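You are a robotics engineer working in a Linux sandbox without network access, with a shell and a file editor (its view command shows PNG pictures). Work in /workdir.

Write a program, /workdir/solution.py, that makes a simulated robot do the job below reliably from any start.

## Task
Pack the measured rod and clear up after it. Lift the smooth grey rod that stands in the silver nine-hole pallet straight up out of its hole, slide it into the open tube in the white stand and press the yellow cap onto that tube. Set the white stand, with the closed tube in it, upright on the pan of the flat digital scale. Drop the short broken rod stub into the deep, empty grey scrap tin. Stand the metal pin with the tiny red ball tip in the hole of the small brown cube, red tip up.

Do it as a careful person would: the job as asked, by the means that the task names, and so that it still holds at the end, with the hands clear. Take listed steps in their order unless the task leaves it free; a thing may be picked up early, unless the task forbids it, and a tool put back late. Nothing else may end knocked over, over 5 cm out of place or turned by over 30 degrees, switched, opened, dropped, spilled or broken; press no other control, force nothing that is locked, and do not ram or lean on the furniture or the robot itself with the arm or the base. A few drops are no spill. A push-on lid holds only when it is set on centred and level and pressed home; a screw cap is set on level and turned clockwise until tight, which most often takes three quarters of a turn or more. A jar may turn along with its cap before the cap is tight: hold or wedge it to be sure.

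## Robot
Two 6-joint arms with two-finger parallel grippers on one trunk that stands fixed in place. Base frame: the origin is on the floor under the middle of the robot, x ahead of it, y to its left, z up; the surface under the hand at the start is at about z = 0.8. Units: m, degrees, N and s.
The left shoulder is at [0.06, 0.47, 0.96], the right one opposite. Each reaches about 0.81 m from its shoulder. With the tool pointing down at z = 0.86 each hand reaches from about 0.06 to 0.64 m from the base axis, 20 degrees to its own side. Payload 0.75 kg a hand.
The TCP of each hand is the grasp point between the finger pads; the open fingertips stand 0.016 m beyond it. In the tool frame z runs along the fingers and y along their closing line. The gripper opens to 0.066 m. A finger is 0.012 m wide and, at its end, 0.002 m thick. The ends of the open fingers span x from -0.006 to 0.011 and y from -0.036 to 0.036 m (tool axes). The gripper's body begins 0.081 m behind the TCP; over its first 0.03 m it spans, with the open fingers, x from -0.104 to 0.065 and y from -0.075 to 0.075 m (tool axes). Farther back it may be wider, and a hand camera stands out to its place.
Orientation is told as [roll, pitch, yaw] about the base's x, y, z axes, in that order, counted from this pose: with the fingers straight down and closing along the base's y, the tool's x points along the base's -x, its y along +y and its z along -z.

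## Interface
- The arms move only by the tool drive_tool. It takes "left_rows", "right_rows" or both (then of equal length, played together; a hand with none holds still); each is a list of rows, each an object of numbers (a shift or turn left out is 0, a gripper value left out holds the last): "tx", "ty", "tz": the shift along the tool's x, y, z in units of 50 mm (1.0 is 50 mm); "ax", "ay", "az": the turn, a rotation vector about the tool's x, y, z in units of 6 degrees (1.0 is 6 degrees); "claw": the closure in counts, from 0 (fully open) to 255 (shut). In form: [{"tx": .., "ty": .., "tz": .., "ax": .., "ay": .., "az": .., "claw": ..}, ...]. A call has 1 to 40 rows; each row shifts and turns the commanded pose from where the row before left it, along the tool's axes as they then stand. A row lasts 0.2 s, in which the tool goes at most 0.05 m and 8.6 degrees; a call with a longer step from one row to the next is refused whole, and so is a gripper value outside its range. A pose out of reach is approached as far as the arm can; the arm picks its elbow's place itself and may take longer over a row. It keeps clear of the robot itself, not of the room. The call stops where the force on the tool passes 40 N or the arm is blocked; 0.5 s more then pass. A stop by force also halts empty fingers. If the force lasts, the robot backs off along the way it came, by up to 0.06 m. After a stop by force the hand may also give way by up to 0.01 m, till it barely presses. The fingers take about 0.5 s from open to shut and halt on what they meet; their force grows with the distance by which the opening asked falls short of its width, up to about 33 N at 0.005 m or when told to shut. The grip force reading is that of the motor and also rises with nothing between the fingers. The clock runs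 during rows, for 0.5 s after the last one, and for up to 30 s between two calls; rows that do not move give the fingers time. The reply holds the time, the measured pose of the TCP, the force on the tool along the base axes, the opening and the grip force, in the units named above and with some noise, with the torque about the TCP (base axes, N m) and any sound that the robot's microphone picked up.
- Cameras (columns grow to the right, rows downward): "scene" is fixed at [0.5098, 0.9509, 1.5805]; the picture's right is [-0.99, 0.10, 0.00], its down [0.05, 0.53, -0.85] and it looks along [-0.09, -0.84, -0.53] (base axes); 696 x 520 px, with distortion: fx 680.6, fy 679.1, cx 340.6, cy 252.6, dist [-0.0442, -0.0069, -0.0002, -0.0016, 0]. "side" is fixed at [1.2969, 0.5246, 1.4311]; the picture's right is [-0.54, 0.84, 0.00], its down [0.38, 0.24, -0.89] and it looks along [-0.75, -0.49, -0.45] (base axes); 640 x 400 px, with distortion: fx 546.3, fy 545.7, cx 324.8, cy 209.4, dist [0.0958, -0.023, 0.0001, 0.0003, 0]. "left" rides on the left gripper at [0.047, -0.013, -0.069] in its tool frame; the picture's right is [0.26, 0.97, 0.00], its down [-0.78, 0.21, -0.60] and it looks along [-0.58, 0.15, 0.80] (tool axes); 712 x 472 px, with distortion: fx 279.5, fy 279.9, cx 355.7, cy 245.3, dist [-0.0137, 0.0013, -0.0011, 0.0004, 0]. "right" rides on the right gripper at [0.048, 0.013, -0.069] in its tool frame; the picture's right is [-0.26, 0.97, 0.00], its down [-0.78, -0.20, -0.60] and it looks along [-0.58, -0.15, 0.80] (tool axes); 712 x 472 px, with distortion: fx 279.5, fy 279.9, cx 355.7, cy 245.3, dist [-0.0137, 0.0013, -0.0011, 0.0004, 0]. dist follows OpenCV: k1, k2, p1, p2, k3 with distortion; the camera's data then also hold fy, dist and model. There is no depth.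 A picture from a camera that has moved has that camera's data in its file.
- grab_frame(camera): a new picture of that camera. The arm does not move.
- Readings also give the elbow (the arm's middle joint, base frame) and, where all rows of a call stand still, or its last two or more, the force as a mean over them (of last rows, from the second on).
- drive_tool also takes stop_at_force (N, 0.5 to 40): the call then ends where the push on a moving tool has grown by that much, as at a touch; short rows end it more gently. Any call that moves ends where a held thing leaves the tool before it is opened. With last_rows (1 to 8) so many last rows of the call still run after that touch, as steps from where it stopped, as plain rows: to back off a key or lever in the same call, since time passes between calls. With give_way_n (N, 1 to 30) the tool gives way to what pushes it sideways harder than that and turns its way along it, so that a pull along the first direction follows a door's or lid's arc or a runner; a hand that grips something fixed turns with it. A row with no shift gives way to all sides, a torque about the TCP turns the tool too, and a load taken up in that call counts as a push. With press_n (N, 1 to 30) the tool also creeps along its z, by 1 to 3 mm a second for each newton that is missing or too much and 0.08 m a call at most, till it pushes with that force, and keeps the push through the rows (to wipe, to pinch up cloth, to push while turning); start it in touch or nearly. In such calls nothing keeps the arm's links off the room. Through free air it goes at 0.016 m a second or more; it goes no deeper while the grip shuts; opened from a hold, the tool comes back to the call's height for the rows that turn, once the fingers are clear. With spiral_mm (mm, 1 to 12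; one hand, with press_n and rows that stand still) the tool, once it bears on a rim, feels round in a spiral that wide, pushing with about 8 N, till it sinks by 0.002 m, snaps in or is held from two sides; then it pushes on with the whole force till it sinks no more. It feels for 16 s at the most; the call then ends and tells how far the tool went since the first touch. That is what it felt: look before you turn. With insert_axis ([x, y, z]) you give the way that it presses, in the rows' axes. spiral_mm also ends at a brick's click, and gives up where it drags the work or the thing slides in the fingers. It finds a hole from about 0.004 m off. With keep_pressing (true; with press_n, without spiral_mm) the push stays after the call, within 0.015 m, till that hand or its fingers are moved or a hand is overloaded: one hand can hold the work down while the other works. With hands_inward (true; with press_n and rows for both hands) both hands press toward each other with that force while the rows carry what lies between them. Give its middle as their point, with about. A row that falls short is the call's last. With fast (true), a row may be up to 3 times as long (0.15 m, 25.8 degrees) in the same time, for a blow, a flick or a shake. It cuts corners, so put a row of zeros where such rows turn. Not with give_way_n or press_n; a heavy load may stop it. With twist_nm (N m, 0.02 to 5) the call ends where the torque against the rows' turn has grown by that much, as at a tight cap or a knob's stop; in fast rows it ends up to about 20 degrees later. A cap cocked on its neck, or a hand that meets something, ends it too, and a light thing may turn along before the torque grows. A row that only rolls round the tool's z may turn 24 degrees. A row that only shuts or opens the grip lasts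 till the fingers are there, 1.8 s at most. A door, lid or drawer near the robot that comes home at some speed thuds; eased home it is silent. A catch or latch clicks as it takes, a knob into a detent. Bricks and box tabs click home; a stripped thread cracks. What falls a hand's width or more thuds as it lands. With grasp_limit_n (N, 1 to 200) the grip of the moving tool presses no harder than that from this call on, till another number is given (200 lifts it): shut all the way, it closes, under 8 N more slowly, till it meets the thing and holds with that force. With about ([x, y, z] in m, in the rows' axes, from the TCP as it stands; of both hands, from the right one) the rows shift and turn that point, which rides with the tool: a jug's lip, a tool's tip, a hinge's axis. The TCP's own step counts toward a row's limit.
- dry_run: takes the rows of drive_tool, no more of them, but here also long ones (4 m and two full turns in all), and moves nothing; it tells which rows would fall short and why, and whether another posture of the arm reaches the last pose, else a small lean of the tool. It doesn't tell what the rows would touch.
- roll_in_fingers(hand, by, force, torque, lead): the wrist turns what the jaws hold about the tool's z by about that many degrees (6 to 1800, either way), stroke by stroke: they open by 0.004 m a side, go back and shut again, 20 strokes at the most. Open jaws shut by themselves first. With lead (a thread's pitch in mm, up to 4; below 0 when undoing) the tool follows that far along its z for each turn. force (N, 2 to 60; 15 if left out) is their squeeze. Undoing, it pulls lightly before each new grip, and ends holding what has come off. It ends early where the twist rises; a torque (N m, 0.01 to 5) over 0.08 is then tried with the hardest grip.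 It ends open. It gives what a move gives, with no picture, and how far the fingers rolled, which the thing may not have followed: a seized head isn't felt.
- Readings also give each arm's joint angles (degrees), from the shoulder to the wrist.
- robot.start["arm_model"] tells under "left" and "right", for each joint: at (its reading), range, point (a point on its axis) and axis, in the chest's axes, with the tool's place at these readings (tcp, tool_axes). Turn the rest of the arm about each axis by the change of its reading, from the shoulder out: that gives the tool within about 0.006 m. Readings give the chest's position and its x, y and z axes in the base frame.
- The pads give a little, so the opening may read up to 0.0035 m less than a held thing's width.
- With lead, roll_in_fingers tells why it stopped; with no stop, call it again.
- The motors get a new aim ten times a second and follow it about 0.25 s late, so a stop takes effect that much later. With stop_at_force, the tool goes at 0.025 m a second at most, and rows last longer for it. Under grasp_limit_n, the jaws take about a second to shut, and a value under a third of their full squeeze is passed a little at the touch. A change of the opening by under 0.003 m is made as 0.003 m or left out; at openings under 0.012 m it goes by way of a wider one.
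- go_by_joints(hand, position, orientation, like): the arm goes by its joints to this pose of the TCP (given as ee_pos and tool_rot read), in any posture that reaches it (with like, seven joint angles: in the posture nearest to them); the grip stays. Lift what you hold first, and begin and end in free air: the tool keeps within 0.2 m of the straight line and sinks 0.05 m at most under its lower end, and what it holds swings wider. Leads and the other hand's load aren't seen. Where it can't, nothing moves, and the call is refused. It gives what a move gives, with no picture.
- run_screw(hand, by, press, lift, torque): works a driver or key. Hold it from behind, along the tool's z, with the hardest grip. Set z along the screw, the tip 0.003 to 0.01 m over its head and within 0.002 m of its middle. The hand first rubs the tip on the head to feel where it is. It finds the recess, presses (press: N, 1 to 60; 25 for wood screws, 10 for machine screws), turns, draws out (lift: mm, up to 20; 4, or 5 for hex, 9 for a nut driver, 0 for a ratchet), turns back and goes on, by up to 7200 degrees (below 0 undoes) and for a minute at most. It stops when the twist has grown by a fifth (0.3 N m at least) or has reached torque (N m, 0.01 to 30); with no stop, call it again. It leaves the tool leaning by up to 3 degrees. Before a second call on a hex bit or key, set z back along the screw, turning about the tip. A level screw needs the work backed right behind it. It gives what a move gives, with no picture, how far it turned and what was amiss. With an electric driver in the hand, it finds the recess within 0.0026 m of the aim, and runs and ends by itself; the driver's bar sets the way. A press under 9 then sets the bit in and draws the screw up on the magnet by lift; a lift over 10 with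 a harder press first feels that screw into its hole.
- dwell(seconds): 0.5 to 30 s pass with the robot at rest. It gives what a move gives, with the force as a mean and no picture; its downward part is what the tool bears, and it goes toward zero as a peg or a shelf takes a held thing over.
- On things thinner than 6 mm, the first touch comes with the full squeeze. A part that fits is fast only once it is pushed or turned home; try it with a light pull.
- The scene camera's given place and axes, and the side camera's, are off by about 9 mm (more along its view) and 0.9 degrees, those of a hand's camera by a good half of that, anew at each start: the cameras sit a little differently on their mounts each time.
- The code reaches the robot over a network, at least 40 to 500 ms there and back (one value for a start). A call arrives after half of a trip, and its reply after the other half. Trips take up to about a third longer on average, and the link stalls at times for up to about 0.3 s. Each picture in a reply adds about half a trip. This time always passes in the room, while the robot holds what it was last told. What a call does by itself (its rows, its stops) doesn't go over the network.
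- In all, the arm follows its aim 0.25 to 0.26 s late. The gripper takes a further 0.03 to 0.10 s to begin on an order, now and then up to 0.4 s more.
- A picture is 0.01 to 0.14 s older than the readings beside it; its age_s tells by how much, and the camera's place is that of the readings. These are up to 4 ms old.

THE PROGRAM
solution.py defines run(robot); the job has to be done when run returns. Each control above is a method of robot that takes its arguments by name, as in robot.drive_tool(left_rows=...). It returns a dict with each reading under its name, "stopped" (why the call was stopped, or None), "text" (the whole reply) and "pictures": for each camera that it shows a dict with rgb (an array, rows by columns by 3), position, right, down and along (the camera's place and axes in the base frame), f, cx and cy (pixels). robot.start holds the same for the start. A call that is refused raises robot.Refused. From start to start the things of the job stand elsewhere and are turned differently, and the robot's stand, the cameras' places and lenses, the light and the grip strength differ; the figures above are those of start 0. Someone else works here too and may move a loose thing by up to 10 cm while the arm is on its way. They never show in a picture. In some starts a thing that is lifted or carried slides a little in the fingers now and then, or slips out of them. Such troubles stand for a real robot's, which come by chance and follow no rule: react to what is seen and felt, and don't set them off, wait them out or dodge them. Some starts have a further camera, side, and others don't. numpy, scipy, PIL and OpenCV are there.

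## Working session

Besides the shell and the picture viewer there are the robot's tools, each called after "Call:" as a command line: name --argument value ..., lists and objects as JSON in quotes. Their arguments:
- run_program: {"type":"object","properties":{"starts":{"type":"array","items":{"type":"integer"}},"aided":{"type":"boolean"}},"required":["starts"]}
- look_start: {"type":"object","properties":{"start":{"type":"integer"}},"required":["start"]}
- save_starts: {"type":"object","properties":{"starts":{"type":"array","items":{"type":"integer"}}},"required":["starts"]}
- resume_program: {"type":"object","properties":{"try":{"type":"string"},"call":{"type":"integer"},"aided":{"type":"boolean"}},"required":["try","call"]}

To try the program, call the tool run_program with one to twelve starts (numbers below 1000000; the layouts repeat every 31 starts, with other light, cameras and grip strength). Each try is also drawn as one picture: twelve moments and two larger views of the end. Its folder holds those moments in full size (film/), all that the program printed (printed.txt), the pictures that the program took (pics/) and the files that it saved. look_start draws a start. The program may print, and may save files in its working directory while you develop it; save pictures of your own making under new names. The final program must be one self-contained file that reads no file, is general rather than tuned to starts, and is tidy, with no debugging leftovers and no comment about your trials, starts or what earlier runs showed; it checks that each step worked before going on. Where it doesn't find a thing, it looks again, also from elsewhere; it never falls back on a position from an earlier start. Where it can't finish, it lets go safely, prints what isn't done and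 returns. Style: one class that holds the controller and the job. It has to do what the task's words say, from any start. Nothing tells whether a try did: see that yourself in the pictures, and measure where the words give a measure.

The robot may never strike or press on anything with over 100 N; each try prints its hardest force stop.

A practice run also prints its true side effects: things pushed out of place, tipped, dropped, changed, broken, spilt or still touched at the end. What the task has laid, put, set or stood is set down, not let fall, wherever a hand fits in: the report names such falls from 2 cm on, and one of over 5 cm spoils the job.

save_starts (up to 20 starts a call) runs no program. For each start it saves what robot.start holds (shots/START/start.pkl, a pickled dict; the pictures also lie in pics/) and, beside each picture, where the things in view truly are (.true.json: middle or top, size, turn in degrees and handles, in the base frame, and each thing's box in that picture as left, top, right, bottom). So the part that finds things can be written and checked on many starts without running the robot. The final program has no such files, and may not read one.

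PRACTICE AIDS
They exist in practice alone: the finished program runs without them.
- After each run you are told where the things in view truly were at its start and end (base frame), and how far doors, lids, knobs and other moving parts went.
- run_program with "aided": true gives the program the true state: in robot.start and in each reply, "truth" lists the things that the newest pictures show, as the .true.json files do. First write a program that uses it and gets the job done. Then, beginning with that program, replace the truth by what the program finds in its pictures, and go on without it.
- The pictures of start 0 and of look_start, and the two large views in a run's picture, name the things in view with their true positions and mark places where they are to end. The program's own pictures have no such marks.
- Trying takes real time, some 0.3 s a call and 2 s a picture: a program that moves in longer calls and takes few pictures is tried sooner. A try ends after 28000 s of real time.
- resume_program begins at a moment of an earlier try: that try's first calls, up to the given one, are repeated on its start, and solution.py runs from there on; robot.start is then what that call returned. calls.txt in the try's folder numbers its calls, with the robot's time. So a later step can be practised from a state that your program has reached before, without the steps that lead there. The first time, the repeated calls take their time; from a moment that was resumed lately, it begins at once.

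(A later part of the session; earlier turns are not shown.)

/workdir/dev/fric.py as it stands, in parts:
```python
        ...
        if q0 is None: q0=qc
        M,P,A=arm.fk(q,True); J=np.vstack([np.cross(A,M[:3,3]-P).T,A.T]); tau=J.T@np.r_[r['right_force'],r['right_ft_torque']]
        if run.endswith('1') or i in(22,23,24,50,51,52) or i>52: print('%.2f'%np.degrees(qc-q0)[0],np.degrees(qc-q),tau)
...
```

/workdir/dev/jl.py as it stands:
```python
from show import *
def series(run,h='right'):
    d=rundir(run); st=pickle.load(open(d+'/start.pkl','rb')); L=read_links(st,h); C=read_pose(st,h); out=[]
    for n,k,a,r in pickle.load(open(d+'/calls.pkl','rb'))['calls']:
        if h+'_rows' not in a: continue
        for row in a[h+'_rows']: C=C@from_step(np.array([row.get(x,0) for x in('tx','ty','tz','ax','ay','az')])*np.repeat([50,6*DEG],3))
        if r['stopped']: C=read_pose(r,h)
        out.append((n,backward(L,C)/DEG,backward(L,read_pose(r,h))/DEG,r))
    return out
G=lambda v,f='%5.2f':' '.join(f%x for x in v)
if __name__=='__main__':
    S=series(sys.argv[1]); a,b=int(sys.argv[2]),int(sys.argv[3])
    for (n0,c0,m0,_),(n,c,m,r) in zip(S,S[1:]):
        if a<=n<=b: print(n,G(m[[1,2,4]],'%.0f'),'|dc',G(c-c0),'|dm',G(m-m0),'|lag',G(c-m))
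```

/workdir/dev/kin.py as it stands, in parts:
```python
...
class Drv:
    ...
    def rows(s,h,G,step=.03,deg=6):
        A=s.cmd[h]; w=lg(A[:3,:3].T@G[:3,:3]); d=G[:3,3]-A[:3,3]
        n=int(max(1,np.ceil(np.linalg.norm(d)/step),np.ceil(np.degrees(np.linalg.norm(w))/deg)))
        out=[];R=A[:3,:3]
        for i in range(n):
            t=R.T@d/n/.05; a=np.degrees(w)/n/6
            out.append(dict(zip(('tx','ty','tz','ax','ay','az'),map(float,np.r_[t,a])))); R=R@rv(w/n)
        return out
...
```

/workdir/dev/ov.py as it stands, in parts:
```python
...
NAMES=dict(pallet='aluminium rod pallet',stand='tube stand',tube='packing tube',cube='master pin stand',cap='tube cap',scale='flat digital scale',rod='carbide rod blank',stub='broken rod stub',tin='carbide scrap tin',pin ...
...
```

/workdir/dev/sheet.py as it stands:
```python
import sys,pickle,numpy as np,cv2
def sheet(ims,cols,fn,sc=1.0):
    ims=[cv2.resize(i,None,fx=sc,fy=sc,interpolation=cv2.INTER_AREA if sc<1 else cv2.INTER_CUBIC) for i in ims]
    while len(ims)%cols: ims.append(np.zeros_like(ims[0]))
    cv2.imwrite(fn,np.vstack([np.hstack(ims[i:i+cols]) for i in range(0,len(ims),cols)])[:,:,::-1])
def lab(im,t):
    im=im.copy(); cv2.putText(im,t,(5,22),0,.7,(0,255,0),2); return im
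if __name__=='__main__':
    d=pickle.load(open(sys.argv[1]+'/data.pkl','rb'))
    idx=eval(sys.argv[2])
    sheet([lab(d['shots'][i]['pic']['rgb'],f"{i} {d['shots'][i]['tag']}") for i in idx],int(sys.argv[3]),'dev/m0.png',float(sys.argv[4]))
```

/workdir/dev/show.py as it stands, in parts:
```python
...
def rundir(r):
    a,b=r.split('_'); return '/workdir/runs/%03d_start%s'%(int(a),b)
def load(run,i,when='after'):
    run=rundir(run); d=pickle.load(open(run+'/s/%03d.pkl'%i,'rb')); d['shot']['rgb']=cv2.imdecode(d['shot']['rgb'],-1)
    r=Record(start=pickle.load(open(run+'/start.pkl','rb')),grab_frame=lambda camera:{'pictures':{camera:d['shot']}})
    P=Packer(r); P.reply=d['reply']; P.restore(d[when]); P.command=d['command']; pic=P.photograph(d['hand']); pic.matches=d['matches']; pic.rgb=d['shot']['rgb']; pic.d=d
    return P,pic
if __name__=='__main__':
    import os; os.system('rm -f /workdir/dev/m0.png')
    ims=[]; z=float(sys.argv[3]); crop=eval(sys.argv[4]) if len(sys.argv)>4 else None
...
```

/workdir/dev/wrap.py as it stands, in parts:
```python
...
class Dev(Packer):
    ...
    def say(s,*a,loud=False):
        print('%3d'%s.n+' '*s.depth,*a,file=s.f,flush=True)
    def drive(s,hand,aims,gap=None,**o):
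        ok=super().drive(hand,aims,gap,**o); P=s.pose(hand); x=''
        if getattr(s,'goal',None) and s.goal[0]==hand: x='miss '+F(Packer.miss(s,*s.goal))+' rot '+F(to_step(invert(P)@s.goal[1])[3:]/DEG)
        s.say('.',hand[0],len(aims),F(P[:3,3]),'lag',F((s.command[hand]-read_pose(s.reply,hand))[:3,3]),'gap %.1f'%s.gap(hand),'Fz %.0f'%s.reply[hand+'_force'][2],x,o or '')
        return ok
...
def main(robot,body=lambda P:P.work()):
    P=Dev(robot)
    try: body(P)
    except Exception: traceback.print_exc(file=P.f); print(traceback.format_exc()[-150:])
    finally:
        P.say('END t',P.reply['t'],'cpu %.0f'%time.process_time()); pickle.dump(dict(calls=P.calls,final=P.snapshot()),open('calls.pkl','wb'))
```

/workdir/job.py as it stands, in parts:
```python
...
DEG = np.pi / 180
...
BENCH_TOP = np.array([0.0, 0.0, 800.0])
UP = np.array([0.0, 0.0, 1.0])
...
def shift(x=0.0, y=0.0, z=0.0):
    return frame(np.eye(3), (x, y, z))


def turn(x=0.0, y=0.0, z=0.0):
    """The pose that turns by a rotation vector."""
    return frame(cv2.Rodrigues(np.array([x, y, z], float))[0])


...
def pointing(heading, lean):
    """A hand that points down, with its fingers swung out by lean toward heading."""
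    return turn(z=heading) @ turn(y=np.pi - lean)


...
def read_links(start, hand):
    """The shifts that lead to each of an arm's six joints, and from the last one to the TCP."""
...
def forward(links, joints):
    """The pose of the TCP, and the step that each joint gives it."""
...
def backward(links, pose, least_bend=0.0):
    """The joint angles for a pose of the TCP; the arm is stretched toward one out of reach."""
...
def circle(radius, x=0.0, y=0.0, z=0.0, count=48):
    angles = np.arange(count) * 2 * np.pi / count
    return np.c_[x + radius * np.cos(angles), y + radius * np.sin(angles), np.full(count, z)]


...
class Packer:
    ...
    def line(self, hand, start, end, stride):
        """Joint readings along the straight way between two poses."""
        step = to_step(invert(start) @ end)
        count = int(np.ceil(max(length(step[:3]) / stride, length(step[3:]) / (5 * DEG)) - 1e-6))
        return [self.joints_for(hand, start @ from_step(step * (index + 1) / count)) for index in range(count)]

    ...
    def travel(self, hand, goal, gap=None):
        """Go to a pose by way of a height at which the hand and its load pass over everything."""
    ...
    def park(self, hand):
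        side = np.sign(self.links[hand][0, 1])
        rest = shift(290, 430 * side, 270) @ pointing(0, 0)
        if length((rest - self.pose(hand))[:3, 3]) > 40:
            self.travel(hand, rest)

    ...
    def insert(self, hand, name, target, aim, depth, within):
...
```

```bash
cd /workdir/dev && cat > tq.py <<'E'
from jl import *
def table(run,h='right'):
    st=pickle.load(open(rundir(run)+'/start.pkl','rb')); L=read_links(st,h); rows=[]
    for n,c,m,r in series(run,h):
        P,S=forward(L,m*DEG); p=P[:3,3]
        Jv=(S[:3]+np.cross(S[3:].T,p).T)/1000; Jw=S[3:]
        f=np.array(r.get(h+'_mean force') or r[h+'_force']); t=np.array(r[h+'_ft_torque'])
        rows.append(np.r_[n,c,m,Jv.T@f+Jw.T@t,r['t']])
    return np.array(rows)
def plot(pan,name='m0.png',cols=3,W=400,H=300):
    ims=[]
    for title,sets in pan:
        im=np.full((H,W,3),255,np.uint8); X=np.concatenate([s[0] for s in sets]); Y=np.concatenate([s[1] for s in sets])
        x0,x1,y0,y1=X.min(),X.max(),Y.min(),Y.max(); x1+=1e-9; y1+=1e-9
        T=lambda x,y:(int(35+(x-x0)/(x1-x0)*(W-45)),int(H-18-(y-y0)/(y1-y0)*(H-38)))
        def ticks(a,b):
            s=10**np.floor(np.log10((b-a)/3)); s*=[k for k in(1,2,5,10) if (b-a)/(s*k)<9][0]; return np.arange(np.ceil(a/s)*s,b,s)
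        for v in ticks(x0,x1): cv2.line(im,T(v,y0),T(v,y1),(225,)*3); cv2.putText(im,'%.4g'%round(v,6),(T(v,y0)[0]-10,H-4),0,.33,(0,0,0))
        for v in ticks(y0,y1): cv2.line(im,T(x0,v),T(x1,v),(225,)*3); cv2.putText(im,'%.4g'%round(v,6),(0,T(x0,v)[1]+3),0,.33,(0,0,0))
        for s,col in zip(sets,[(220,0,0),(0,150,0),(0,0,255),(200,130,0),(150,0,180),(0,160,180),(0,0,0)]*5):
            pts=[T(x,y) for x,y in zip(s[0],s[1])]
            for p in pts: cv2.circle(im,p,1,col,-1)
            if len(s)>2: cv2.polylines(im,[np.array(pts)],False,col)
        cv2.putText(im,title,(40,12),0,.42,(0,0,0)); ims.append(im)
    while len(ims)%cols: ims.append(ims[0]*0+255)
    cv2.imwrite('/workdir/dev/'+name,np.vstack([np.hstack(ims[i:i+cols]) for i in range(0,len(ims),cols)])[...,::-1])
if __name__=='__main__':
    T=[table(r) for r in sys.argv[1:]]
    plot([('joint %d torque vs lag'%j,[(t[:,1+j]-t[:,7+j],t[:,13+j]) for t in T]) for j in range(6)])
E
python3 tq.py 10_0 10_13 10_22
```

```text
(no output)
```

View /workdir/dev/m0.png

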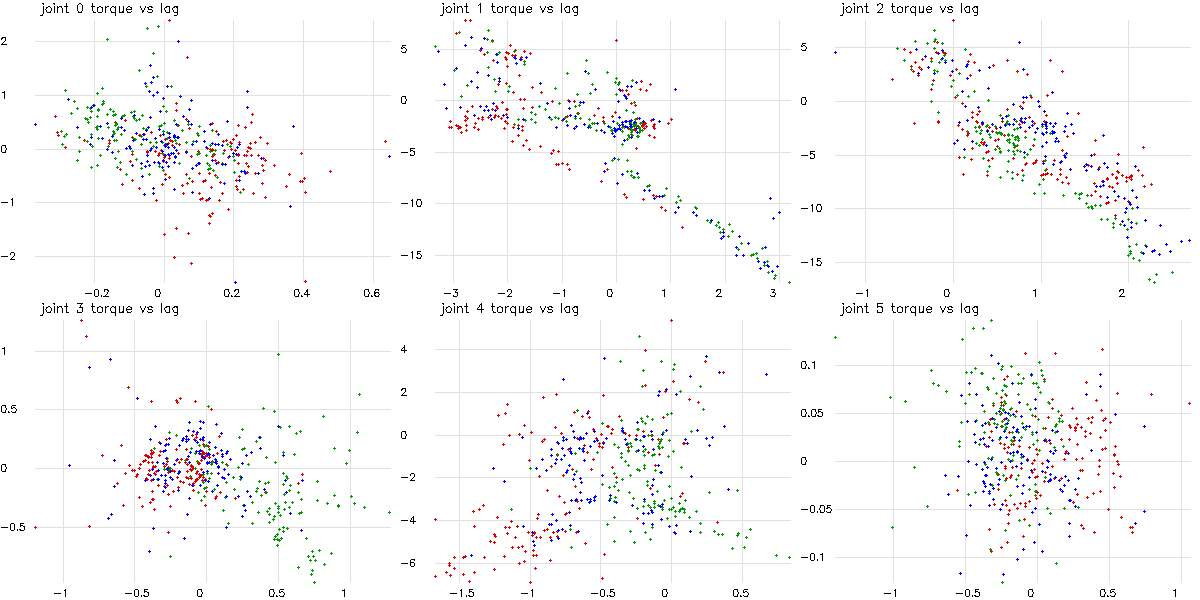

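```bash
cd /workdir && cat > solution.py <<'E'
import sys; sys.path.insert(0,'/workdir/dev')
from wrap import *
def body(P):
    print(os.getcwd()); v=int(abs(P.reply['right_ee_pos'][0])*1e4)
    h='right'; L=P.links[h]; P.park('left')
    for pos,lean in (((550,-100,170),22),((370,-150,130),45)):
        head=np.arctan2(pos[1]+470,pos[0]-60); G=shift(*pos)@pointing(head,lean*DEG)
        P.travel(h,G); q0=backward(L,P.command[h])
        for wake in (0,1):
          for j,s,n in ((0,.05,10),(1,.2,12),(2,.1,11),(4,.1,9)):
            P.say('SWEEP',j,wake)
            for k in list(range(1,n//2+1))+list(range(n//2-1,-n-3,-1))+list(range(-n-1,1)):
                q=q0.copy(); q[j]+=k*s*DEG; A=forward(L,q)[0]
                P.drive(h,[A@turn(z=.45*DEG),A@turn(z=-.45*DEG),A] if wake else [A])
def run(robot): main(robot,body)
E
```

```text
(no output)
```

Call:
run_program --starts '[0,31]' --aided true

```text
start 0: the program ran to its end; ended at 809 s after 563 calls; force stops 0; side effects: none; picture: runs/011_start0/film.png
truly, at the start (base frame, m): carbide rod blank middle [0.519, -0.22, 0.894], turned -180.0 degrees; yellow cap packing tube top [0.55, -0.094, 0.809], turned -180.0 degrees; packing tube middle [0.55, -0.094, 0.85], turned -180.0 degrees; tube stand middle [0.55, -0.094, 0.82], turned -180.0 degrees; flat digital scale pan top [0.588, 0.056, 0.818], turned -90.0 degrees; broken rod stub middle [0.432, -0.009, 0.815], turned -173.0 degrees; carbide scrap tin middle [0.396, 0.154, 0.838], turned 104.0 degrees; ruby tipped master pin middle [0.455, -0.224, 0.869], turned -180.0 degrees; master pin stand bore top [0.37, -0.144, 0.808], turned -180.0 degrees; master pin stand middle [0.37, -0.144, 0.82], turned -180.0 degrees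; tube cap middle [0.42, -0.074, 0.814], turned -180.0 degrees; aluminium rod pallet middle [0.482, -0.262, 0.833], turned -180.0 degrees; flat digital scale tare button middle [0.484, 0.001, 0.819], slid to -0.0 (shut 0.0, open 0.002); oil felt tin middle [0.38, 0.336, 0.808], turned -180.0 degrees; flat digital scale middle [0.57, 0.056, 0.809], turned -90.0 degrees
truly, at the end (base frame, m): carbide rod blank middle [0.519, -0.22, 0.894], turned -180.0 degrees; yellow cap packing tube top [0.55, -0.094, 0.809], turned -180.0 degrees; packing tube middle [0.55, -0.094, 0.85], turned -180.0 degrees; tube stand middle [0.55, -0.094, 0.82], turned -180.0 degrees; flat digital scale pan top [0.588, 0.056, 0.818], turned -90.0 degrees; broken rod stub middle [0.432, -0.009, 0.815], turned -173.0 degrees; carbide scrap tin middle [0.396, 0.154, 0.838], turned 104.0 degrees; ruby tipped master pin middle [0.455, -0.224, 0.869], turned -180.0 degrees; master pin stand bore top [0.37, -0.144, 0.808], turned -180.0 degrees; master pin stand middle [0.37, -0.144, 0.82], turned -180.0 degrees; tube cap middle [0.42, -0.074, 0.814], turned -180.0 degrees; aluminium rod pallet middle [0.482, -0.262, 0.833], turned -180.0 degrees; flat digital scale tare button middle [0.484, 0.001, 0.819], slid to -0.0 (shut 0.0, open 0.002); felt oiling block middle [0.39, 0.456, 0.812], turned -165.0 degrees; oil felt tin middle [0.38, 0.336, 0.808], turned -180.0 degrees; rubber stamp middle [0.4, 0.55, 0.839], turned -100.0 degrees
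truly, parts that move: flat digital scale tare button slides from 0 (shut) to 2 (open) mm: -0 at the start, -0 to -0 on the way, -0 at the end
/workdir/runs/011_start0

start 31: the program ran to its end; ended at 821 s after 563 calls; force stops 0; side effects: none; picture: runs/011_start31/film.png
truly, at the start (base frame, m): carbide rod blank middle [0.519, -0.22, 0.894], turned 180.0 degrees; yellow cap packing tube top [0.55, -0.094, 0.809], turned 180.0 degrees; packing tube middle [0.55, -0.094, 0.85], turned 180.0 degrees; tube stand middle [0.55, -0.094, 0.82], turned 180.0 degrees; flat digital scale pan top [0.588, 0.056, 0.818], turned -90.0 degrees; broken rod stub middle [0.432, -0.009, 0.815], turned -173.0 degrees; carbide scrap tin middle [0.396, 0.154, 0.838], turned 104.0 degrees; ruby tipped master pin middle [0.455, -0.225, 0.869], turned 180.0 degrees; master pin stand bore top [0.37, -0.144, 0.808], turned 180.0 degrees; aluminium rod pallet middle [0.482, -0.262, 0.833], turned 180.0 degrees; master pin stand middle [0.37, -0.144, 0.82], turned 180.0 degrees; tube cap middle [0.42, -0.074, 0.814], turned 180.0 degrees; flat digital scale tare button middle [0.484, 0.001, 0.819], slid to -0.0 (shut 0.0, open 0.002); oil felt tin middle [0.38, 0.336, 0.808], turned 180.0 degrees; flat digital scale middle [0.57, 0.056, 0.809], turned -90.0 degrees; machine hatch door middle [0.39, -0.646, 1.366], slid to 0.0 (shut 0.0, open 0.37)
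truly, at the end (base frame, m): carbide rod blank middle [0.519, -0.22, 0.894], turned 180.0 degrees; yellow cap packing tube top [0.55, -0.094, 0.809], turned 180.0 degrees; packing tube middle [0.55, -0.094, 0.85], turned 180.0 degrees; tube stand middle [0.55, -0.094, 0.82], turned 180.0 degrees; flat digital scale pan top [0.588, 0.056, 0.818], turned -90.0 degrees; broken rod stub middle [0.432, -0.009, 0.815], turned -173.0 degrees; carbide scrap tin middle [0.396, 0.154, 0.838], turned 104.0 degrees; ruby tipped master pin middle [0.455, -0.225, 0.869], turned 180.0 degrees; master pin stand bore top [0.37, -0.144, 0.808], turned 180.0 degrees; master pin stand middle [0.37, -0.144, 0.82], turned 180.0 degrees; tube cap middle [0.42, -0.074, 0.814], turned 180.0 degrees; aluminium rod pallet middle [0.482, -0.262, 0.833], turned 180.0 degrees; flat digital scale tare button middle [0.484, 0.001, 0.819], slid to -0.0 (shut 0.0, open 0.002); felt oiling block middle [0.39, 0.456, 0.812], turned -165.0 degrees; oil felt tin middle [0.38, 0.336, 0.808], turned 180.0 degrees; rubber stamp middle [0.4, 0.55, 0.839], turned -100.0 degrees
truly, parts that move: flat digital scale tare button slides from 0 (shut) to 2 (open) mm: -0 at the start, -0 to -0 on the way, -0 at the end; machine hatch door slides from 0 (shut) to 370 (open) mm: 0 at the start, 0 to 0 on the way, 0 at the end; ink pad lid turns from 0 (shut) to 180 (open) degrees: 180 at the start, 180 to 180 on the way, 180 at the end
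/workdir/runs/011_start31
```

```bash
cd /workdir/dev && cat > sw.py <<'E'
from tq import *
def sweeps(run):
    marks=[(int(l.split()[0]),l.split()[2:]) for l in open(rundir(run)+'/log.txt') if 'SWEEP' in l]+[(10**6,0)]
    T=table(run); return [(a,T[(T[:,0]>n)&(T[:,0]<m)]) for (n,a),(m,_) in zip(marks,marks[1:])]
if __name__=='__main__':
    A=[sweeps(r) for r in sys.argv[1:]]; pan=[]
    for p in (0,8):
      for i in range(4):
        j=int(A[0][p+i][0][0]); sets=[]
        for S in A:
            for w in (0,4):
                t=S[p+i+w][1]; q=t[0,1+j]; sets.append((t[:,1+j]-q,t[:,7+j]-q,1))
        pan.append(('post %d joint %d %s'%(p,j,G(t[0,[2,3,5]],'%.0f')),sets))
    plot(pan,cols=4,W=380,H=380)
E
python3 sw.py 11_0 11_31
```

```text
(no output)
```

View /workdir/dev/m0.png

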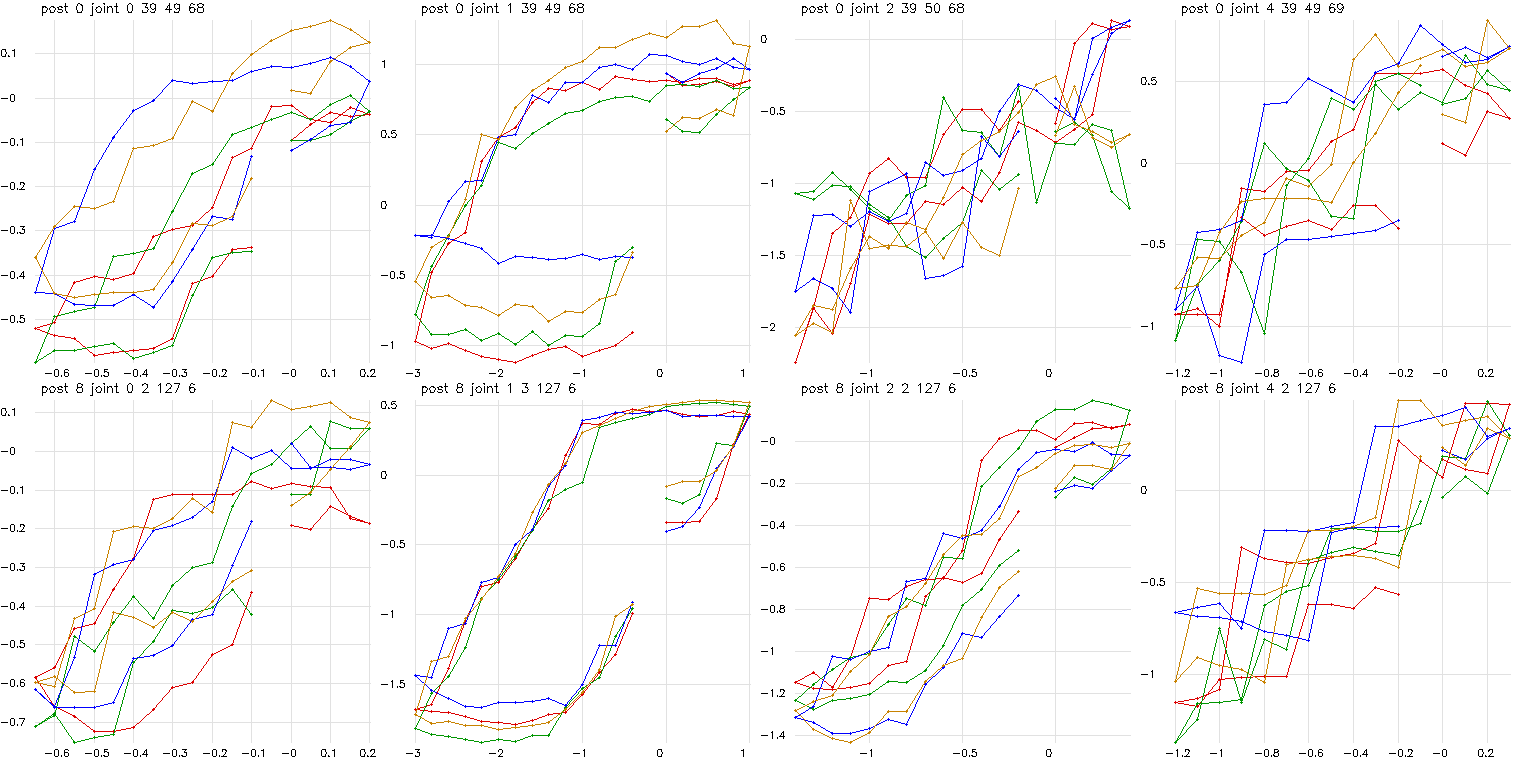

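```bash
cd /workdir/dev && cat > sw2.py <<'E'
from sw import *
run=sys.argv[1]; S=series(run); st=pickle.load(open(rundir(run)+'/start.pkl','rb')); L=read_links(st,'right')
a,b=int(sys.argv[2]),int(sys.argv[3])
S=[s for s in S if a<=s[0]<=b]; n=np.array([s[0] for s in S]); C=np.array([s[1] for s in S]); M=np.array([s[2] for s in S]); J=np.array([s[3]['right_joint angles'] for s in S])[:,[0,1,3,4,5,6]]
plot([('joint %d'%j,[(n,C[:,j],1),(n,M[:,j],1),(n,J[:,j],1)]) for j in range(6)],cols=2,W=760,H=300)
E
python3 sw2.py 11_0 3 280
```

```text
(no output)
```

View /workdir/dev/m0.png

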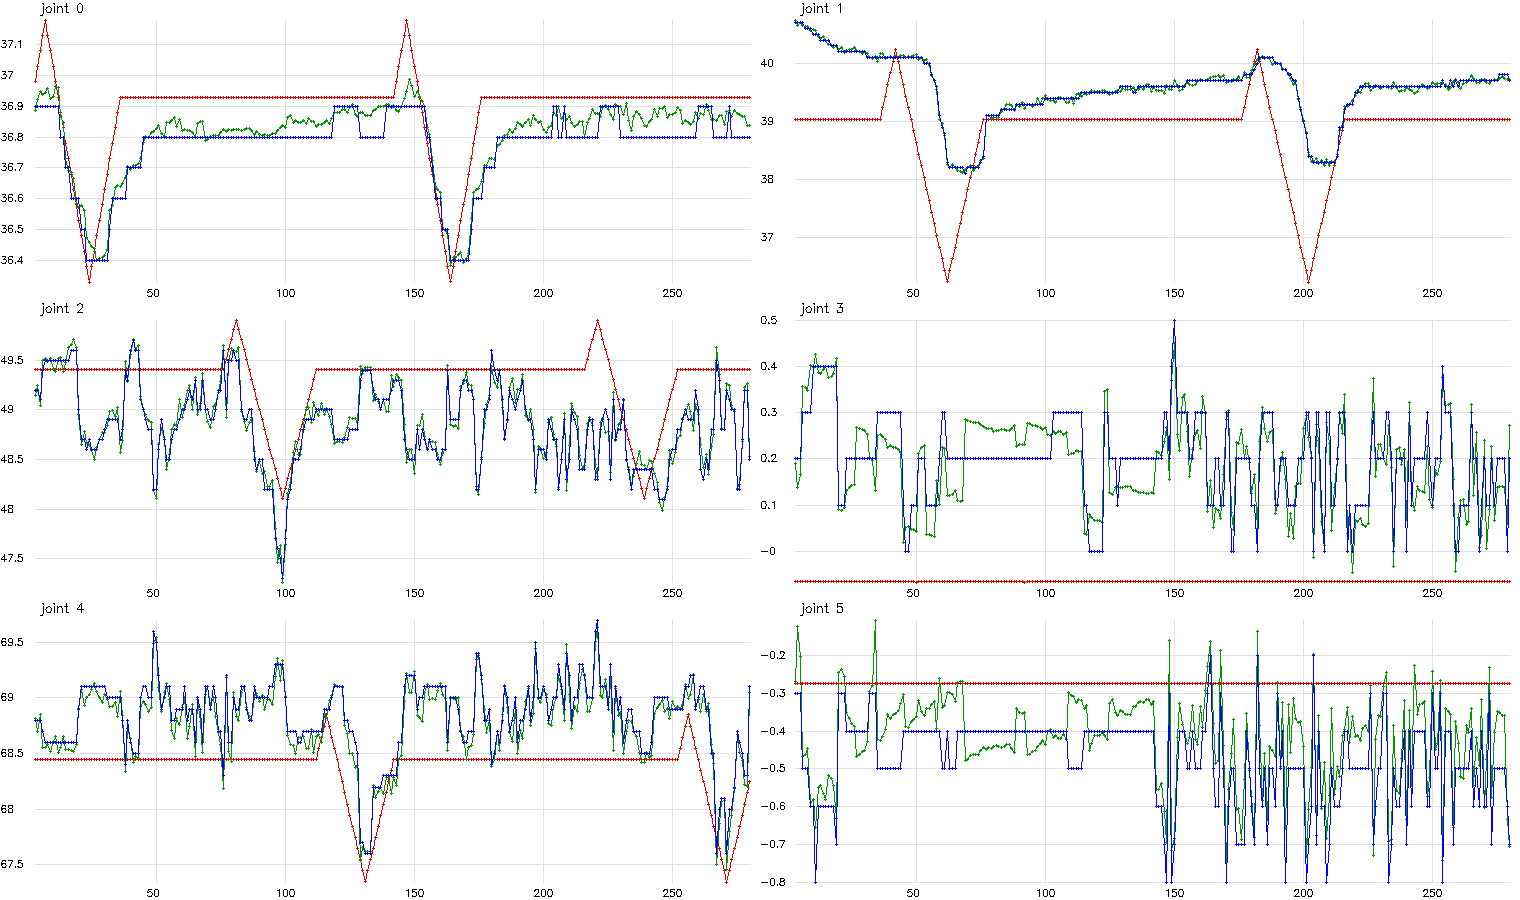

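```bash
cd /workdir && cat > solution.py <<'E'
import sys; sys.path.insert(0,'/workdir/dev')
from wrap import *
def body(P):
    h='right'; L=P.links[h]; P.park('left')
    pos,lean=(550,-100,170),22
    if P.robot.start['truth'][0]['centre'][0]!=0.519: pos,lean=(400,-100,130),35
    head=np.arctan2(pos[1]+470,pos[0]-60); G=shift(*pos)@pointing(head,lean*DEG)
    P.travel(h,G); A=P.command[h]; rad=np.array([np.cos(head),np.sin(head),0]); tan=np.cross(UP,rad)
    for i in range(20): P.drive(h,[])
    tri=list(range(1,9))+list(range(7,-9,-1))+list(range(-7,1))
    for d,s in ((rad,.4),(UP,.8),(tan,.4)):
        for k in tri: P.drive(h,[shift(*d*k*s)@A])
        for i in range(4): P.drive(h,[])
    for i in range(20): P.drive(h,[shift(z=3)@A,shift(z=-3)@A,A])
    for i in range(20): P.drive(h,[A@turn(z=.1*DEG),A@turn(z=-.1*DEG),A])
    rot=Rotation.from_matrix((A@turn(y=-np.pi))[:3,:3]).as_euler('xyz',degrees=True).tolist()
    for k in [0]*8+tri:
        B=shift(*rad*k*.4)@A
        P.reply=P.robot.go_by_joints(hand=h,position=((B[:3,3]+BENCH_TOP)/1000).tolist(),orientation=rot); P.drive(h,[])
def run(robot): main(robot,body)
E
```

```text
(no output)
```

Call:
run_program --starts '[0,22]' --aided true

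```text
start 0: the program ran to its end; ended at 303 s after 250 calls; force stops 0; side effects: none; picture: runs/012_start0/film.png
truly, at the start (base frame, m): carbide rod blank middle [0.519, -0.22, 0.894], turned -180.0 degrees; yellow cap packing tube top [0.55, -0.094, 0.809], turned -180.0 degrees; packing tube middle [0.55, -0.094, 0.85], turned -180.0 degrees; tube stand middle [0.55, -0.094, 0.82], turned -180.0 degrees; flat digital scale pan top [0.588, 0.056, 0.818], turned -90.0 degrees; broken rod stub middle [0.432, -0.009, 0.815], turned -173.0 degrees; carbide scrap tin middle [0.396, 0.154, 0.838], turned 104.0 degrees; ruby tipped master pin middle [0.455, -0.224, 0.869], turned -180.0 degrees; master pin stand bore top [0.37, -0.144, 0.808], turned -180.0 degrees; master pin stand middle [0.37, -0.144, 0.82], turned -180.0 degrees; tube cap middle [0.42, -0.074, 0.814], turned -180.0 degrees; aluminium rod pallet middle [0.482, -0.262, 0.833], turned -180.0 degrees; flat digital scale tare button middle [0.484, 0.001, 0.819], slid to -0.0 (shut 0.0, open 0.002); oil felt tin middle [0.38, 0.336, 0.808], turned -180.0 degrees; flat digital scale middle [0.57, 0.056, 0.809], turned -90.0 degrees
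truly, at the end (base frame, m): carbide rod blank middle [0.519, -0.22, 0.894], turned -180.0 degrees; yellow cap packing tube top [0.55, -0.094, 0.809], turned -180.0 degrees; packing tube middle [0.55, -0.094, 0.85], turned -180.0 degrees; tube stand middle [0.55, -0.094, 0.82], turned -180.0 degrees; flat digital scale pan top [0.588, 0.056, 0.818], turned -90.0 degrees; broken rod stub middle [0.432, -0.009, 0.815], turned -173.0 degrees; carbide scrap tin middle [0.396, 0.154, 0.838], turned 104.0 degrees; ruby tipped master pin middle [0.455, -0.224, 0.869], turned -180.0 degrees; master pin stand bore top [0.37, -0.144, 0.808], turned -180.0 degrees; flat digital scale tare button middle [0.484, 0.001, 0.819], slid to -0.0 (shut 0.0, open 0.002); tube cap middle [0.42, -0.074, 0.814], turned -180.0 degrees; aluminium rod pallet middle [0.482, -0.262, 0.833], turned -180.0 degrees; flat digital scale middle [0.57, 0.056, 0.809], turned -90.0 degrees; master pin stand middle [0.37, -0.144, 0.82], turned -180.0 degrees; steel setting block middle [0.782, -0.132, 0.811], turned -180.0 degrees; felt oiling block middle [0.39, 0.456, 0.812], turned -165.0 degrees
truly, parts that move: flat digital scale tare button slides from 0 (shut) to 2 (open) mm: -0 at the start, -0 to -0 on the way, -0 at the end

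start 22: the program ran to its end; ended at 253 s after 250 calls; force stops 0; side effects: none; picture: runs/012_start22/film.png
truly, at the start (base frame, m): carbide rod blank middle [0.469, -0.26, 0.894], turned -180.0 degrees; yellow cap packing tube top [0.5, -0.134, 0.809], turned -180.0 degrees; packing tube middle [0.5, -0.134, 0.85], turned -180.0 degrees; tube stand middle [0.5, -0.134, 0.82], turned -180.0 degrees; flat digital scale pan top [0.538, 0.016, 0.818], turned -90.0 degrees; broken rod stub middle [0.372, -0.007, 0.815], turned 145.0 degrees; carbide scrap tin middle [0.338, 0.123, 0.838], turned 28.0 degrees; ruby tipped master pin middle [0.405, -0.264, 0.869], turned -180.0 degrees; master pin stand bore top [0.32, -0.184, 0.808], turned -180.0 degrees; aluminium rod pallet middle [0.432, -0.302, 0.833], turned -180.0 degrees; master pin stand middle [0.32, -0.184, 0.82], turned -180.0 degrees; tube cap middle [0.37, -0.114, 0.814], turned -180.0 degrees; flat digital scale tare button middle [0.434, -0.039, 0.819], slid to -0.0 (shut 0.0, open 0.002); oil felt tin middle [0.33, 0.296, 0.808], turned -180.0 degrees; flat digital scale middle [0.52, 0.016, 0.809], turned -90.0 degrees; felt oiling block middle [0.34, 0.416, 0.812], turned -165.0 degrees
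truly, at the end (base frame, m): carbide rod blank middle [0.469, -0.26, 0.894], turned -180.0 degrees; yellow cap packing tube top [0.5, -0.134, 0.809], turned -180.0 degrees; packing tube middle [0.5, -0.134, 0.85], turned -180.0 degrees; tube stand middle [0.5, -0.134, 0.82], turned -180.0 degrees; flat digital scale pan top [0.538, 0.016, 0.818], turned -90.0 degrees; broken rod stub middle [0.372, -0.007, 0.815], turned 145.0 degrees; carbide scrap tin middle [0.338, 0.123, 0.838], turned 28.0 degrees; ruby tipped master pin middle [0.405, -0.264, 0.869], turned -180.0 degrees; master pin stand bore top [0.32, -0.184, 0.808], turned -180.0 degrees; tube cap middle [0.37, -0.114, 0.814], turned -180.0 degrees; flat digital scale tare button middle [0.434, -0.039, 0.819], slid to -0.0 (shut 0.0, open 0.002); master pin stand middle [0.32, -0.184, 0.82], turned -180.0 degrees; flat digital scale middle [0.52, 0.016, 0.809], turned -90.0 degrees; aluminium rod pallet middle [0.432, -0.302, 0.833], turned -180.0 degrees; rubber stamp middle [0.35, 0.5, 0.839], turned -100.0 degrees; felt oiling block middle [0.34, 0.416, 0.812], turned -165.0 degrees
truly, parts that move: flat digital scale tare button slides from 0 (shut) to 2 (open) mm: -0 at the start, -0 to -0 on the way, -0 at the end
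```

```bash
cd /workdir/dev && python3 sw2.py 12_0 3 280
```

```text
(no output)
```

```bash
cd /workdir/dev && cat > sw3.py <<'E'
from sw import *
a,b=int(sys.argv[1]),int(sys.argv[2]); pans=[]
for run in sys.argv[3:]:
    S=series(run); st=pickle.load(open(rundir(run)+'/start.pkl','rb')); L=read_links(st,'right')
    S=[s for s in S if a<=s[0]<=b]; n=np.array([s[0] for s in S]); C=np.array([s[1] for s in S]); M=np.array([s[2] for s in S])
    R=turn(z=-C[0,0]*DEG); PC,PM=[np.array([(R@forward(L,q*DEG)[0])[:3,3] for q in Q]) for Q in(C,M)]
    pans.append([('joint %d'%j,[(n,C[:,j],1),(n,M[:,j],1)]) for j in (1,2,4)]+[(t,[(n,PC[:,j]-PC[0,j],1),(n,PM[:,j]-np.median(PM[:,j]),1)]) for j,t in ((0,'radial'),(2,'z'))])
plot([p for r in zip(*pans) for p in r],cols=len(pans),W=760,H=200)
E
python3 sw3.py 3 260 12_0 12_22
```

```text
(no output)
```

View /workdir/dev/m0.png

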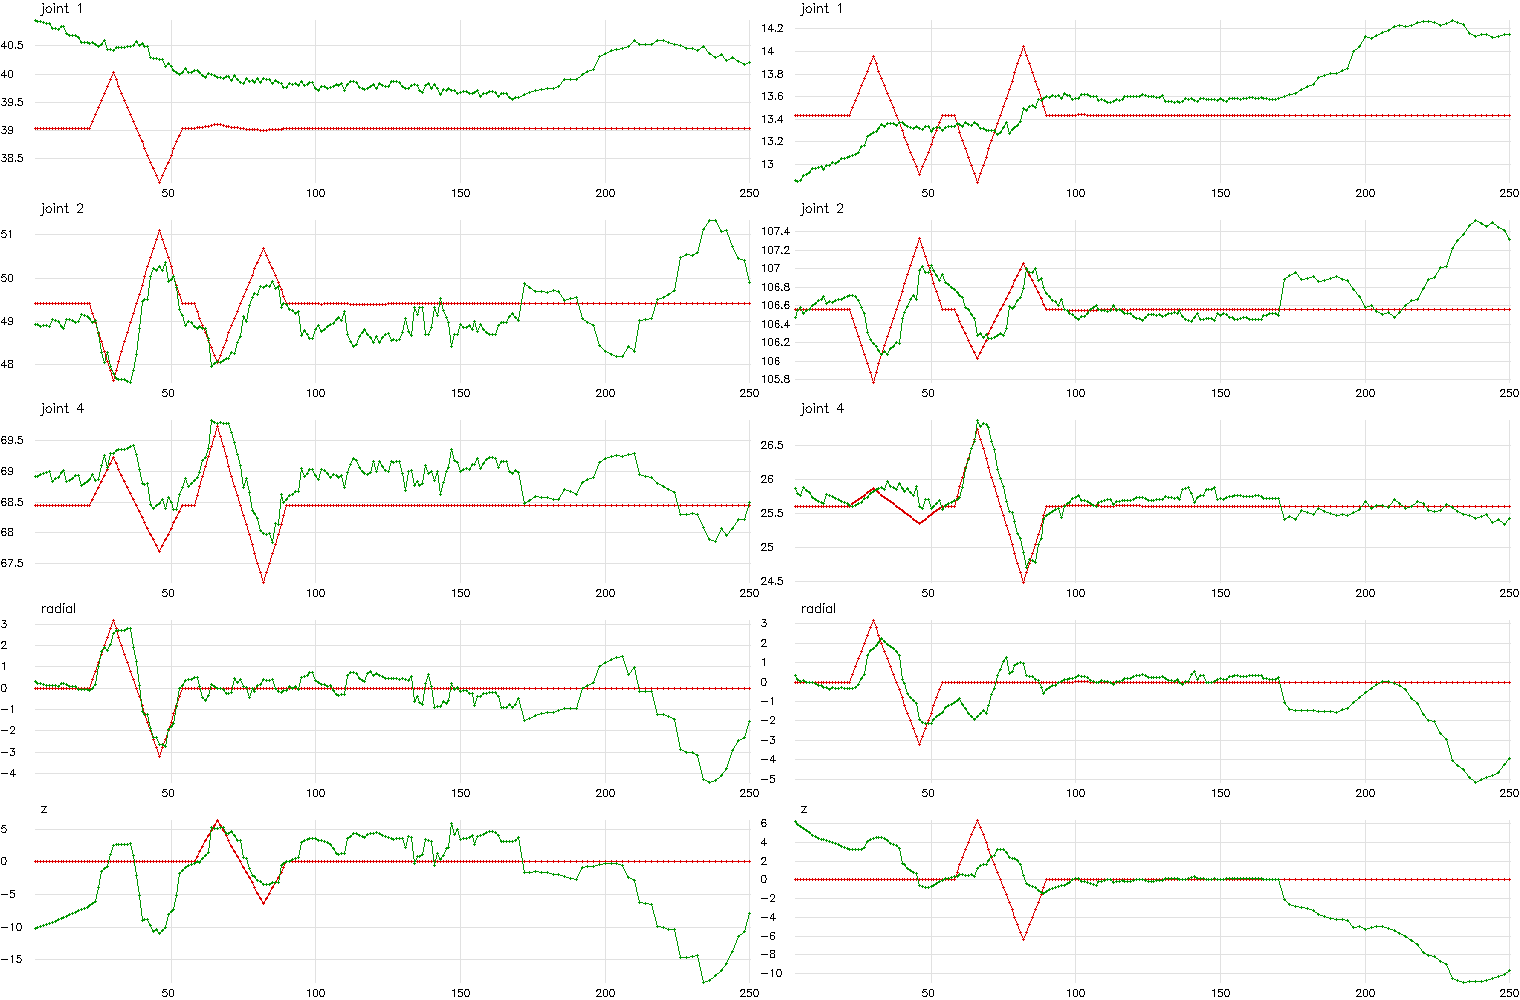

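```bash
cd /workdir && grep -n "> cap_tube\|> weigh_stand" runs/010_start*/log.txt | cut -c1-80; cd dev; cat > tr.py <<'E'
"truth over time: tr.py run from to names"
from show import *
d=rundir(sys.argv[1]); a,b=int(sys.argv[2]),int(sys.argv[3]); last=None
for n,k,x,r in pickle.load(open(d+'/calls.pkl','rb'))['calls']:
    if a<=n<=b:
        t={x['name']:x for x in r.get('truth') or []}
        s=' | '.join('%s %s t%s'%(m,np.round(1000*np.array(t[NAMES[m]]['centre'])-BENCH_TOP).astype(int),t[NAMES[m]].get('tilt')) for m in sys.argv[4:] if NAMES[m] in t)
        if s!=last: print(n,s,'F',np.round(r['right_force']).astype(int),'gap %.1f'%(1000*r['right_finger_gap']))
        last=s
E
python3 tr.py 10_22 118 165 cap tube; python3 tr.py 10_0 140 200 cap tube
```

```text
runs/010_start0/log.txt:148: 98 > cap_tube
runs/010_start0/log.txt:242:168 > weigh_stand
runs/010_start13/log.txt:124: 75 > cap_tube
runs/010_start13/log.txt:233:160 > weigh_stand
runs/010_start22/log.txt:130: 83 > cap_tube
runs/010_start22/log.txt:230:159 > weigh_stand
118 cap [ 501 -133  109] t2 | tube [ 500 -134   50] t0 F [3 2 6] gap 23.0
119 cap [ 502 -133  108] t2 | tube [ 501 -134   50] t1 F [2 1 8] gap 23.0
120 cap [ 502 -132  108] t2 | tube [ 501 -134   50] t1 F [ 9  6 10] gap 23.0
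121 cap [ 501 -133  108] t2 | tube [ 501 -134   50] t0 F [11 11 11] gap 23.0
122 cap [ 501 -133  108] t2 | tube [ 500 -134   50] t0 F [12  9 12] gap 23.0
123 cap [ 501 -133  108] t2 | tube [ 501 -134   50] t0 F [12  9 13] gap 23.0
124 cap [ 501 -133  108] t2 | tube [ 500 -134   50] t0 F [11  8 14] gap 23.0
125 cap [ 500 -134  108] t2 | tube [ 500 -134   50] t1 F [12  8 13] gap 23.0
126 cap [ 501 -133  108] t3 | tube [ 500 -134   50] t1 F [ 6  5 13] gap 23.0
127 cap [ 501 -133  108] t3 | tube [ 501 -134   50] t0 F [10  8 17] gap 23.0
128 cap [ 501 -133  108] t3 | tube [ 500 -134   50] t1 F [11  9 16] gap 23.0
131 cap [ 500 -133  108] t3 | tube [ 500 -134   50] t1 F [10  8 17] gap 23.0
132 cap [ 501 -133  108] t4 | tube [ 500 -133   50] t1 F [10  7 19] gap 23.0
133 cap [ 500 -133  108] t4 | tube [ 500 -133   50] t1 F [10  8 20] gap 23.0
137 cap [ 501 -132  107] t1 | tube [ 500 -133   50] t1 F [10  7 24] gap 23.0
138 cap [ 500 -133  107] t1 | tube [ 500 -133   50] t1 F [10  8 24] gap 23.0
139 cap [ 499 -134  107] t1 | tube [ 499 -134   50] t2 F [11  9 23] gap 23.0
140 cap [ 500 -133  107] t1 | tube [ 500 -134   50] t1 F [ 8  8 24] gap 23.0
141 cap [ 500 -133  107] t1 | tube [ 500 -134   50] t2 F [11  9 26] gap 23.0
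142 cap [ 500 -133  107] t1 | tube [ 500 -134   50] t1 F [ 7  7 25] gap 23.0
143 cap [ 501 -133  107] t3 | tube [ 500 -134   50] t2 F [12 10 27] gap 23.0
144 cap [ 500 -133  107] t3 | tube [ 500 -134   50] t2 F [12  9 27] gap 23.0
145 cap [ 500 -134  106] t4 | tube [ 499 -135   50] t2 F [13 10 28] gap 23.0
146 cap [ 501 -133  106] t5 | tube [ 500 -135   50] t2 F [11  9 29] gap 23.0
147 cap [ 500 -133  106] t9 | tube [ 499 -135   50] t3 F [12 10 28] gap 23.0
148 cap [ 500 -133  106] t10 | tube [ 499 -135   50] t3 F [12  9 29] gap 23.0
149 cap [ 500 -133  105] t11 | tube [ 499 -135   50] t2 F [10  8 30] gap 23.0
150 cap [ 500 -133  105] t12 | tube [ 499 -135   50] t2 F [ 9  7 29] gap 23.0
151 cap [ 501 -132  105] t15 | tube [ 499 -135   50] t2 F [ 8  6 29] gap 23.0
152 cap [ 499 -133  101] t19 | tube [ 498 -135   50] t3 F [ 7  6 26] gap 23.0
153 cap [ 498 -133  100] t18 | tube [ 498 -135   50] t3 F [-6 -3 21] gap 23.0
154 cap [ 499 -133   99] t16 | tube [ 498 -135   50] t2 F [-10  -7  17] gap 23.0
155 cap [ 499 -133   98] t12 | tube [ 498 -135   50] t1 F [-7 -3 20] gap 23.0
157 cap [ 499 -134   83] t0 | tube [ 499 -134   50] t0 F [0 1 4] gap 50.2
140 cap [549 -95 108] t1 | tube [550 -94  50] t0 F [23 16  4] gap 22.9
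142 cap [549 -95 108] t1 | tube [550 -94  50] t1 F [24 16  5] gap 22.9
143 cap [549 -95 108] t1 | tube [550 -94  50] t0 F [24 17  6] gap 22.9
144 cap [549 -95 108] t2 | tube [551 -94  50] t1 F [23 16  6] gap 22.9
145 cap [548 -95 108] t1 | tube [550 -94  50] t0 F [15 11  4] gap 22.9
146 cap [548 -95 108] t2 | tube [550 -94  50] t0 F [22 15  6] gap 22.9
147 cap [549 -95 107] t2 | tube [550 -94  50] t0 F [22 15  9] gap 22.9
148 cap [548 -95 107] t2 | tube [550 -94  50] t0 F [20 13  7] gap 22.9
152 cap [548 -95 107] t3 | tube [550 -94  50] t0 F [15 12  7] gap 22.9
156 cap [548 -95 107] t3 | tube [551 -94  50] t1 F [13 11 10] gap 22.9
157 cap [549 -95 107] t4 | tube [551 -94  50] t1 F [17 13 14] gap 22.9
158 cap [548 -95 107] t4 | tube [551 -94  50] t1 F [17 12 14] gap 22.9
159 cap [548 -96 107] t4 | tube [551 -94  50] t0 F [17 11 15] gap 22.9
160 cap [548 -95 107] t5 | tube [551 -94  50] t1 F [11  8 16] gap 22.9
162 cap [547 -96 107] t5 | tube [551 -94  50] t0 F [10  7 15] gap 22.9
163 cap [548 -95 107] t5 | tube [551 -94  50] t1 F [12 10 17] gap 22.9
164 cap [548 -95 107] t5 | tube [551 -93  50] t1 F [14 11 20] gap 22.9
166 cap [546 -96 107] t16 | tube [551 -94  50] t0 F [-2 -2  4] gap 49.9
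183 cap [545 -96 108] t15 | tube [549 -94  51] t1 F [  3   2 -12] gap 39.8
184 cap [544 -96 112] t15 | tube [549 -94  55] t0 F [ 13  16 -12] gap 39.8
185 cap [545 -96 117] t15 | tube [549 -94  61] t0 F [ -1   0 -14] gap 39.8
186 cap [546 -95 126] t16 | tube [550 -93  69] t0 F [  2   2 -14] gap 39.8
187 cap [546 -96 134] t16 | tube [550 -94  77] t0 F [  6   5 -13] gap 39.8
188 cap [587  42 200] t12 | tube [588  44 143] t3 F [-20 -23  -7] gap 39.8
190 cap [598  49 136] t7 | tube [592  48  78] t4 F [2 3 2] gap 39.8
191 cap [599  47 130] t17 | tube [591  47  73] t4 F [4 4 2] gap 39.8
192 cap [599  47 129] t17 | tube [591  48  73] t4 F [-2 -3  2] gap 39.8
193 cap [598  48 128] t16 | tube [591  48  71] t3 F [7 7 3] gap 39.8
195 cap [592  44 123] t15 | tube [590  48  68] t0 F [2 0 3] gap 65.8
```

```bash
cd /workdir/dev && cat > fitplay.py <<'E'
from sw import *
for run,a,b in (('12_0',3,130),('12_22',3,130),('11_0',3,140),('11_31',3,140),('11_0',285,420),('11_31',285,420)):
    T=table(run); T=T[(T[:,0]>=a-2)&(T[:,0]<=b)]; out=[]
    for j in (0,1,2,4):
        dc,dm,dt=np.diff(T[:,1+j]),np.diff(T[:,7+j]),np.diff(T[:,-1]); best=[]
        for H in np.geomspace(.03,2,40):
            for tau in (5,10,15,20,30,45,60,100,1000):
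              for x in (-H,0,H):
                p=[]
                for c,t in zip(dc[2:],dt[2:]):
                    l=x+c; x=np.clip(l,-H,H)*np.exp(-t/tau); p.append(l-x)
                e=np.cumsum(np.array(p)-dm[2:]); best.append((e.std(),H,tau,np.diff(e).std()))
        out.append('j%d sd %.2f H %.2f tau %d step %.2f'%(j,*min(best)))
    print(run,a,' | '.join(out))
E
python3 fitplay.py
```

```text
12_0 3 j0 sd 0.02 H 0.29 tau 10 step 0.01 | j1 sd 0.08 H 1.30 tau 45 step 0.05 | j2 sd 0.22 H 0.44 tau 5 step 0.17 | j4 sd 0.12 H 0.32 tau 5 step 0.12
12_22 3 j0 sd 0.05 H 0.21 tau 20 step 0.03 | j1 sd 0.05 H 0.85 tau 30 step 0.02 | j2 sd 0.08 H 0.49 tau 5 step 0.06 | j4 sd 0.08 H 0.26 tau 10 step 0.07
11_0 3 j0 sd 0.03 H 0.15 tau 20 step 0.02 | j1 sd 0.17 H 1.61 tau 20 step 0.09 | j2 sd 0.33 H 0.03 tau 20 step 0.23 | j4 sd 0.24 H 0.21 tau 15 step 0.23
11_31 3 j0 sd 0.04 H 0.23 tau 10 step 0.02 | j1 sd 0.16 H 1.30 tau 100 step 0.06 | j2 sd 0.29 H 0.17 tau 30 step 0.24 | j4 sd 0.24 H 0.21 tau 60 step 0.23
11_0 285 j0 sd 0.11 H 0.40 tau 5 step 0.05 | j1 sd 0.08 H 0.94 tau 100 step 0.05 | j2 sd 0.10 H 0.23 tau 15 step 0.07 | j4 sd 0.19 H 0.17 tau 5 step 0.17
11_31 285 j0 sd 0.05 H 0.15 tau 5 step 0.04 | j1 sd 0.06 H 0.94 tau 100 step 0.05 | j2 sd 0.08 H 0.29 tau 10 step 0.05 | j4 sd 0.15 H 0.17 tau 100 step 0.15
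```

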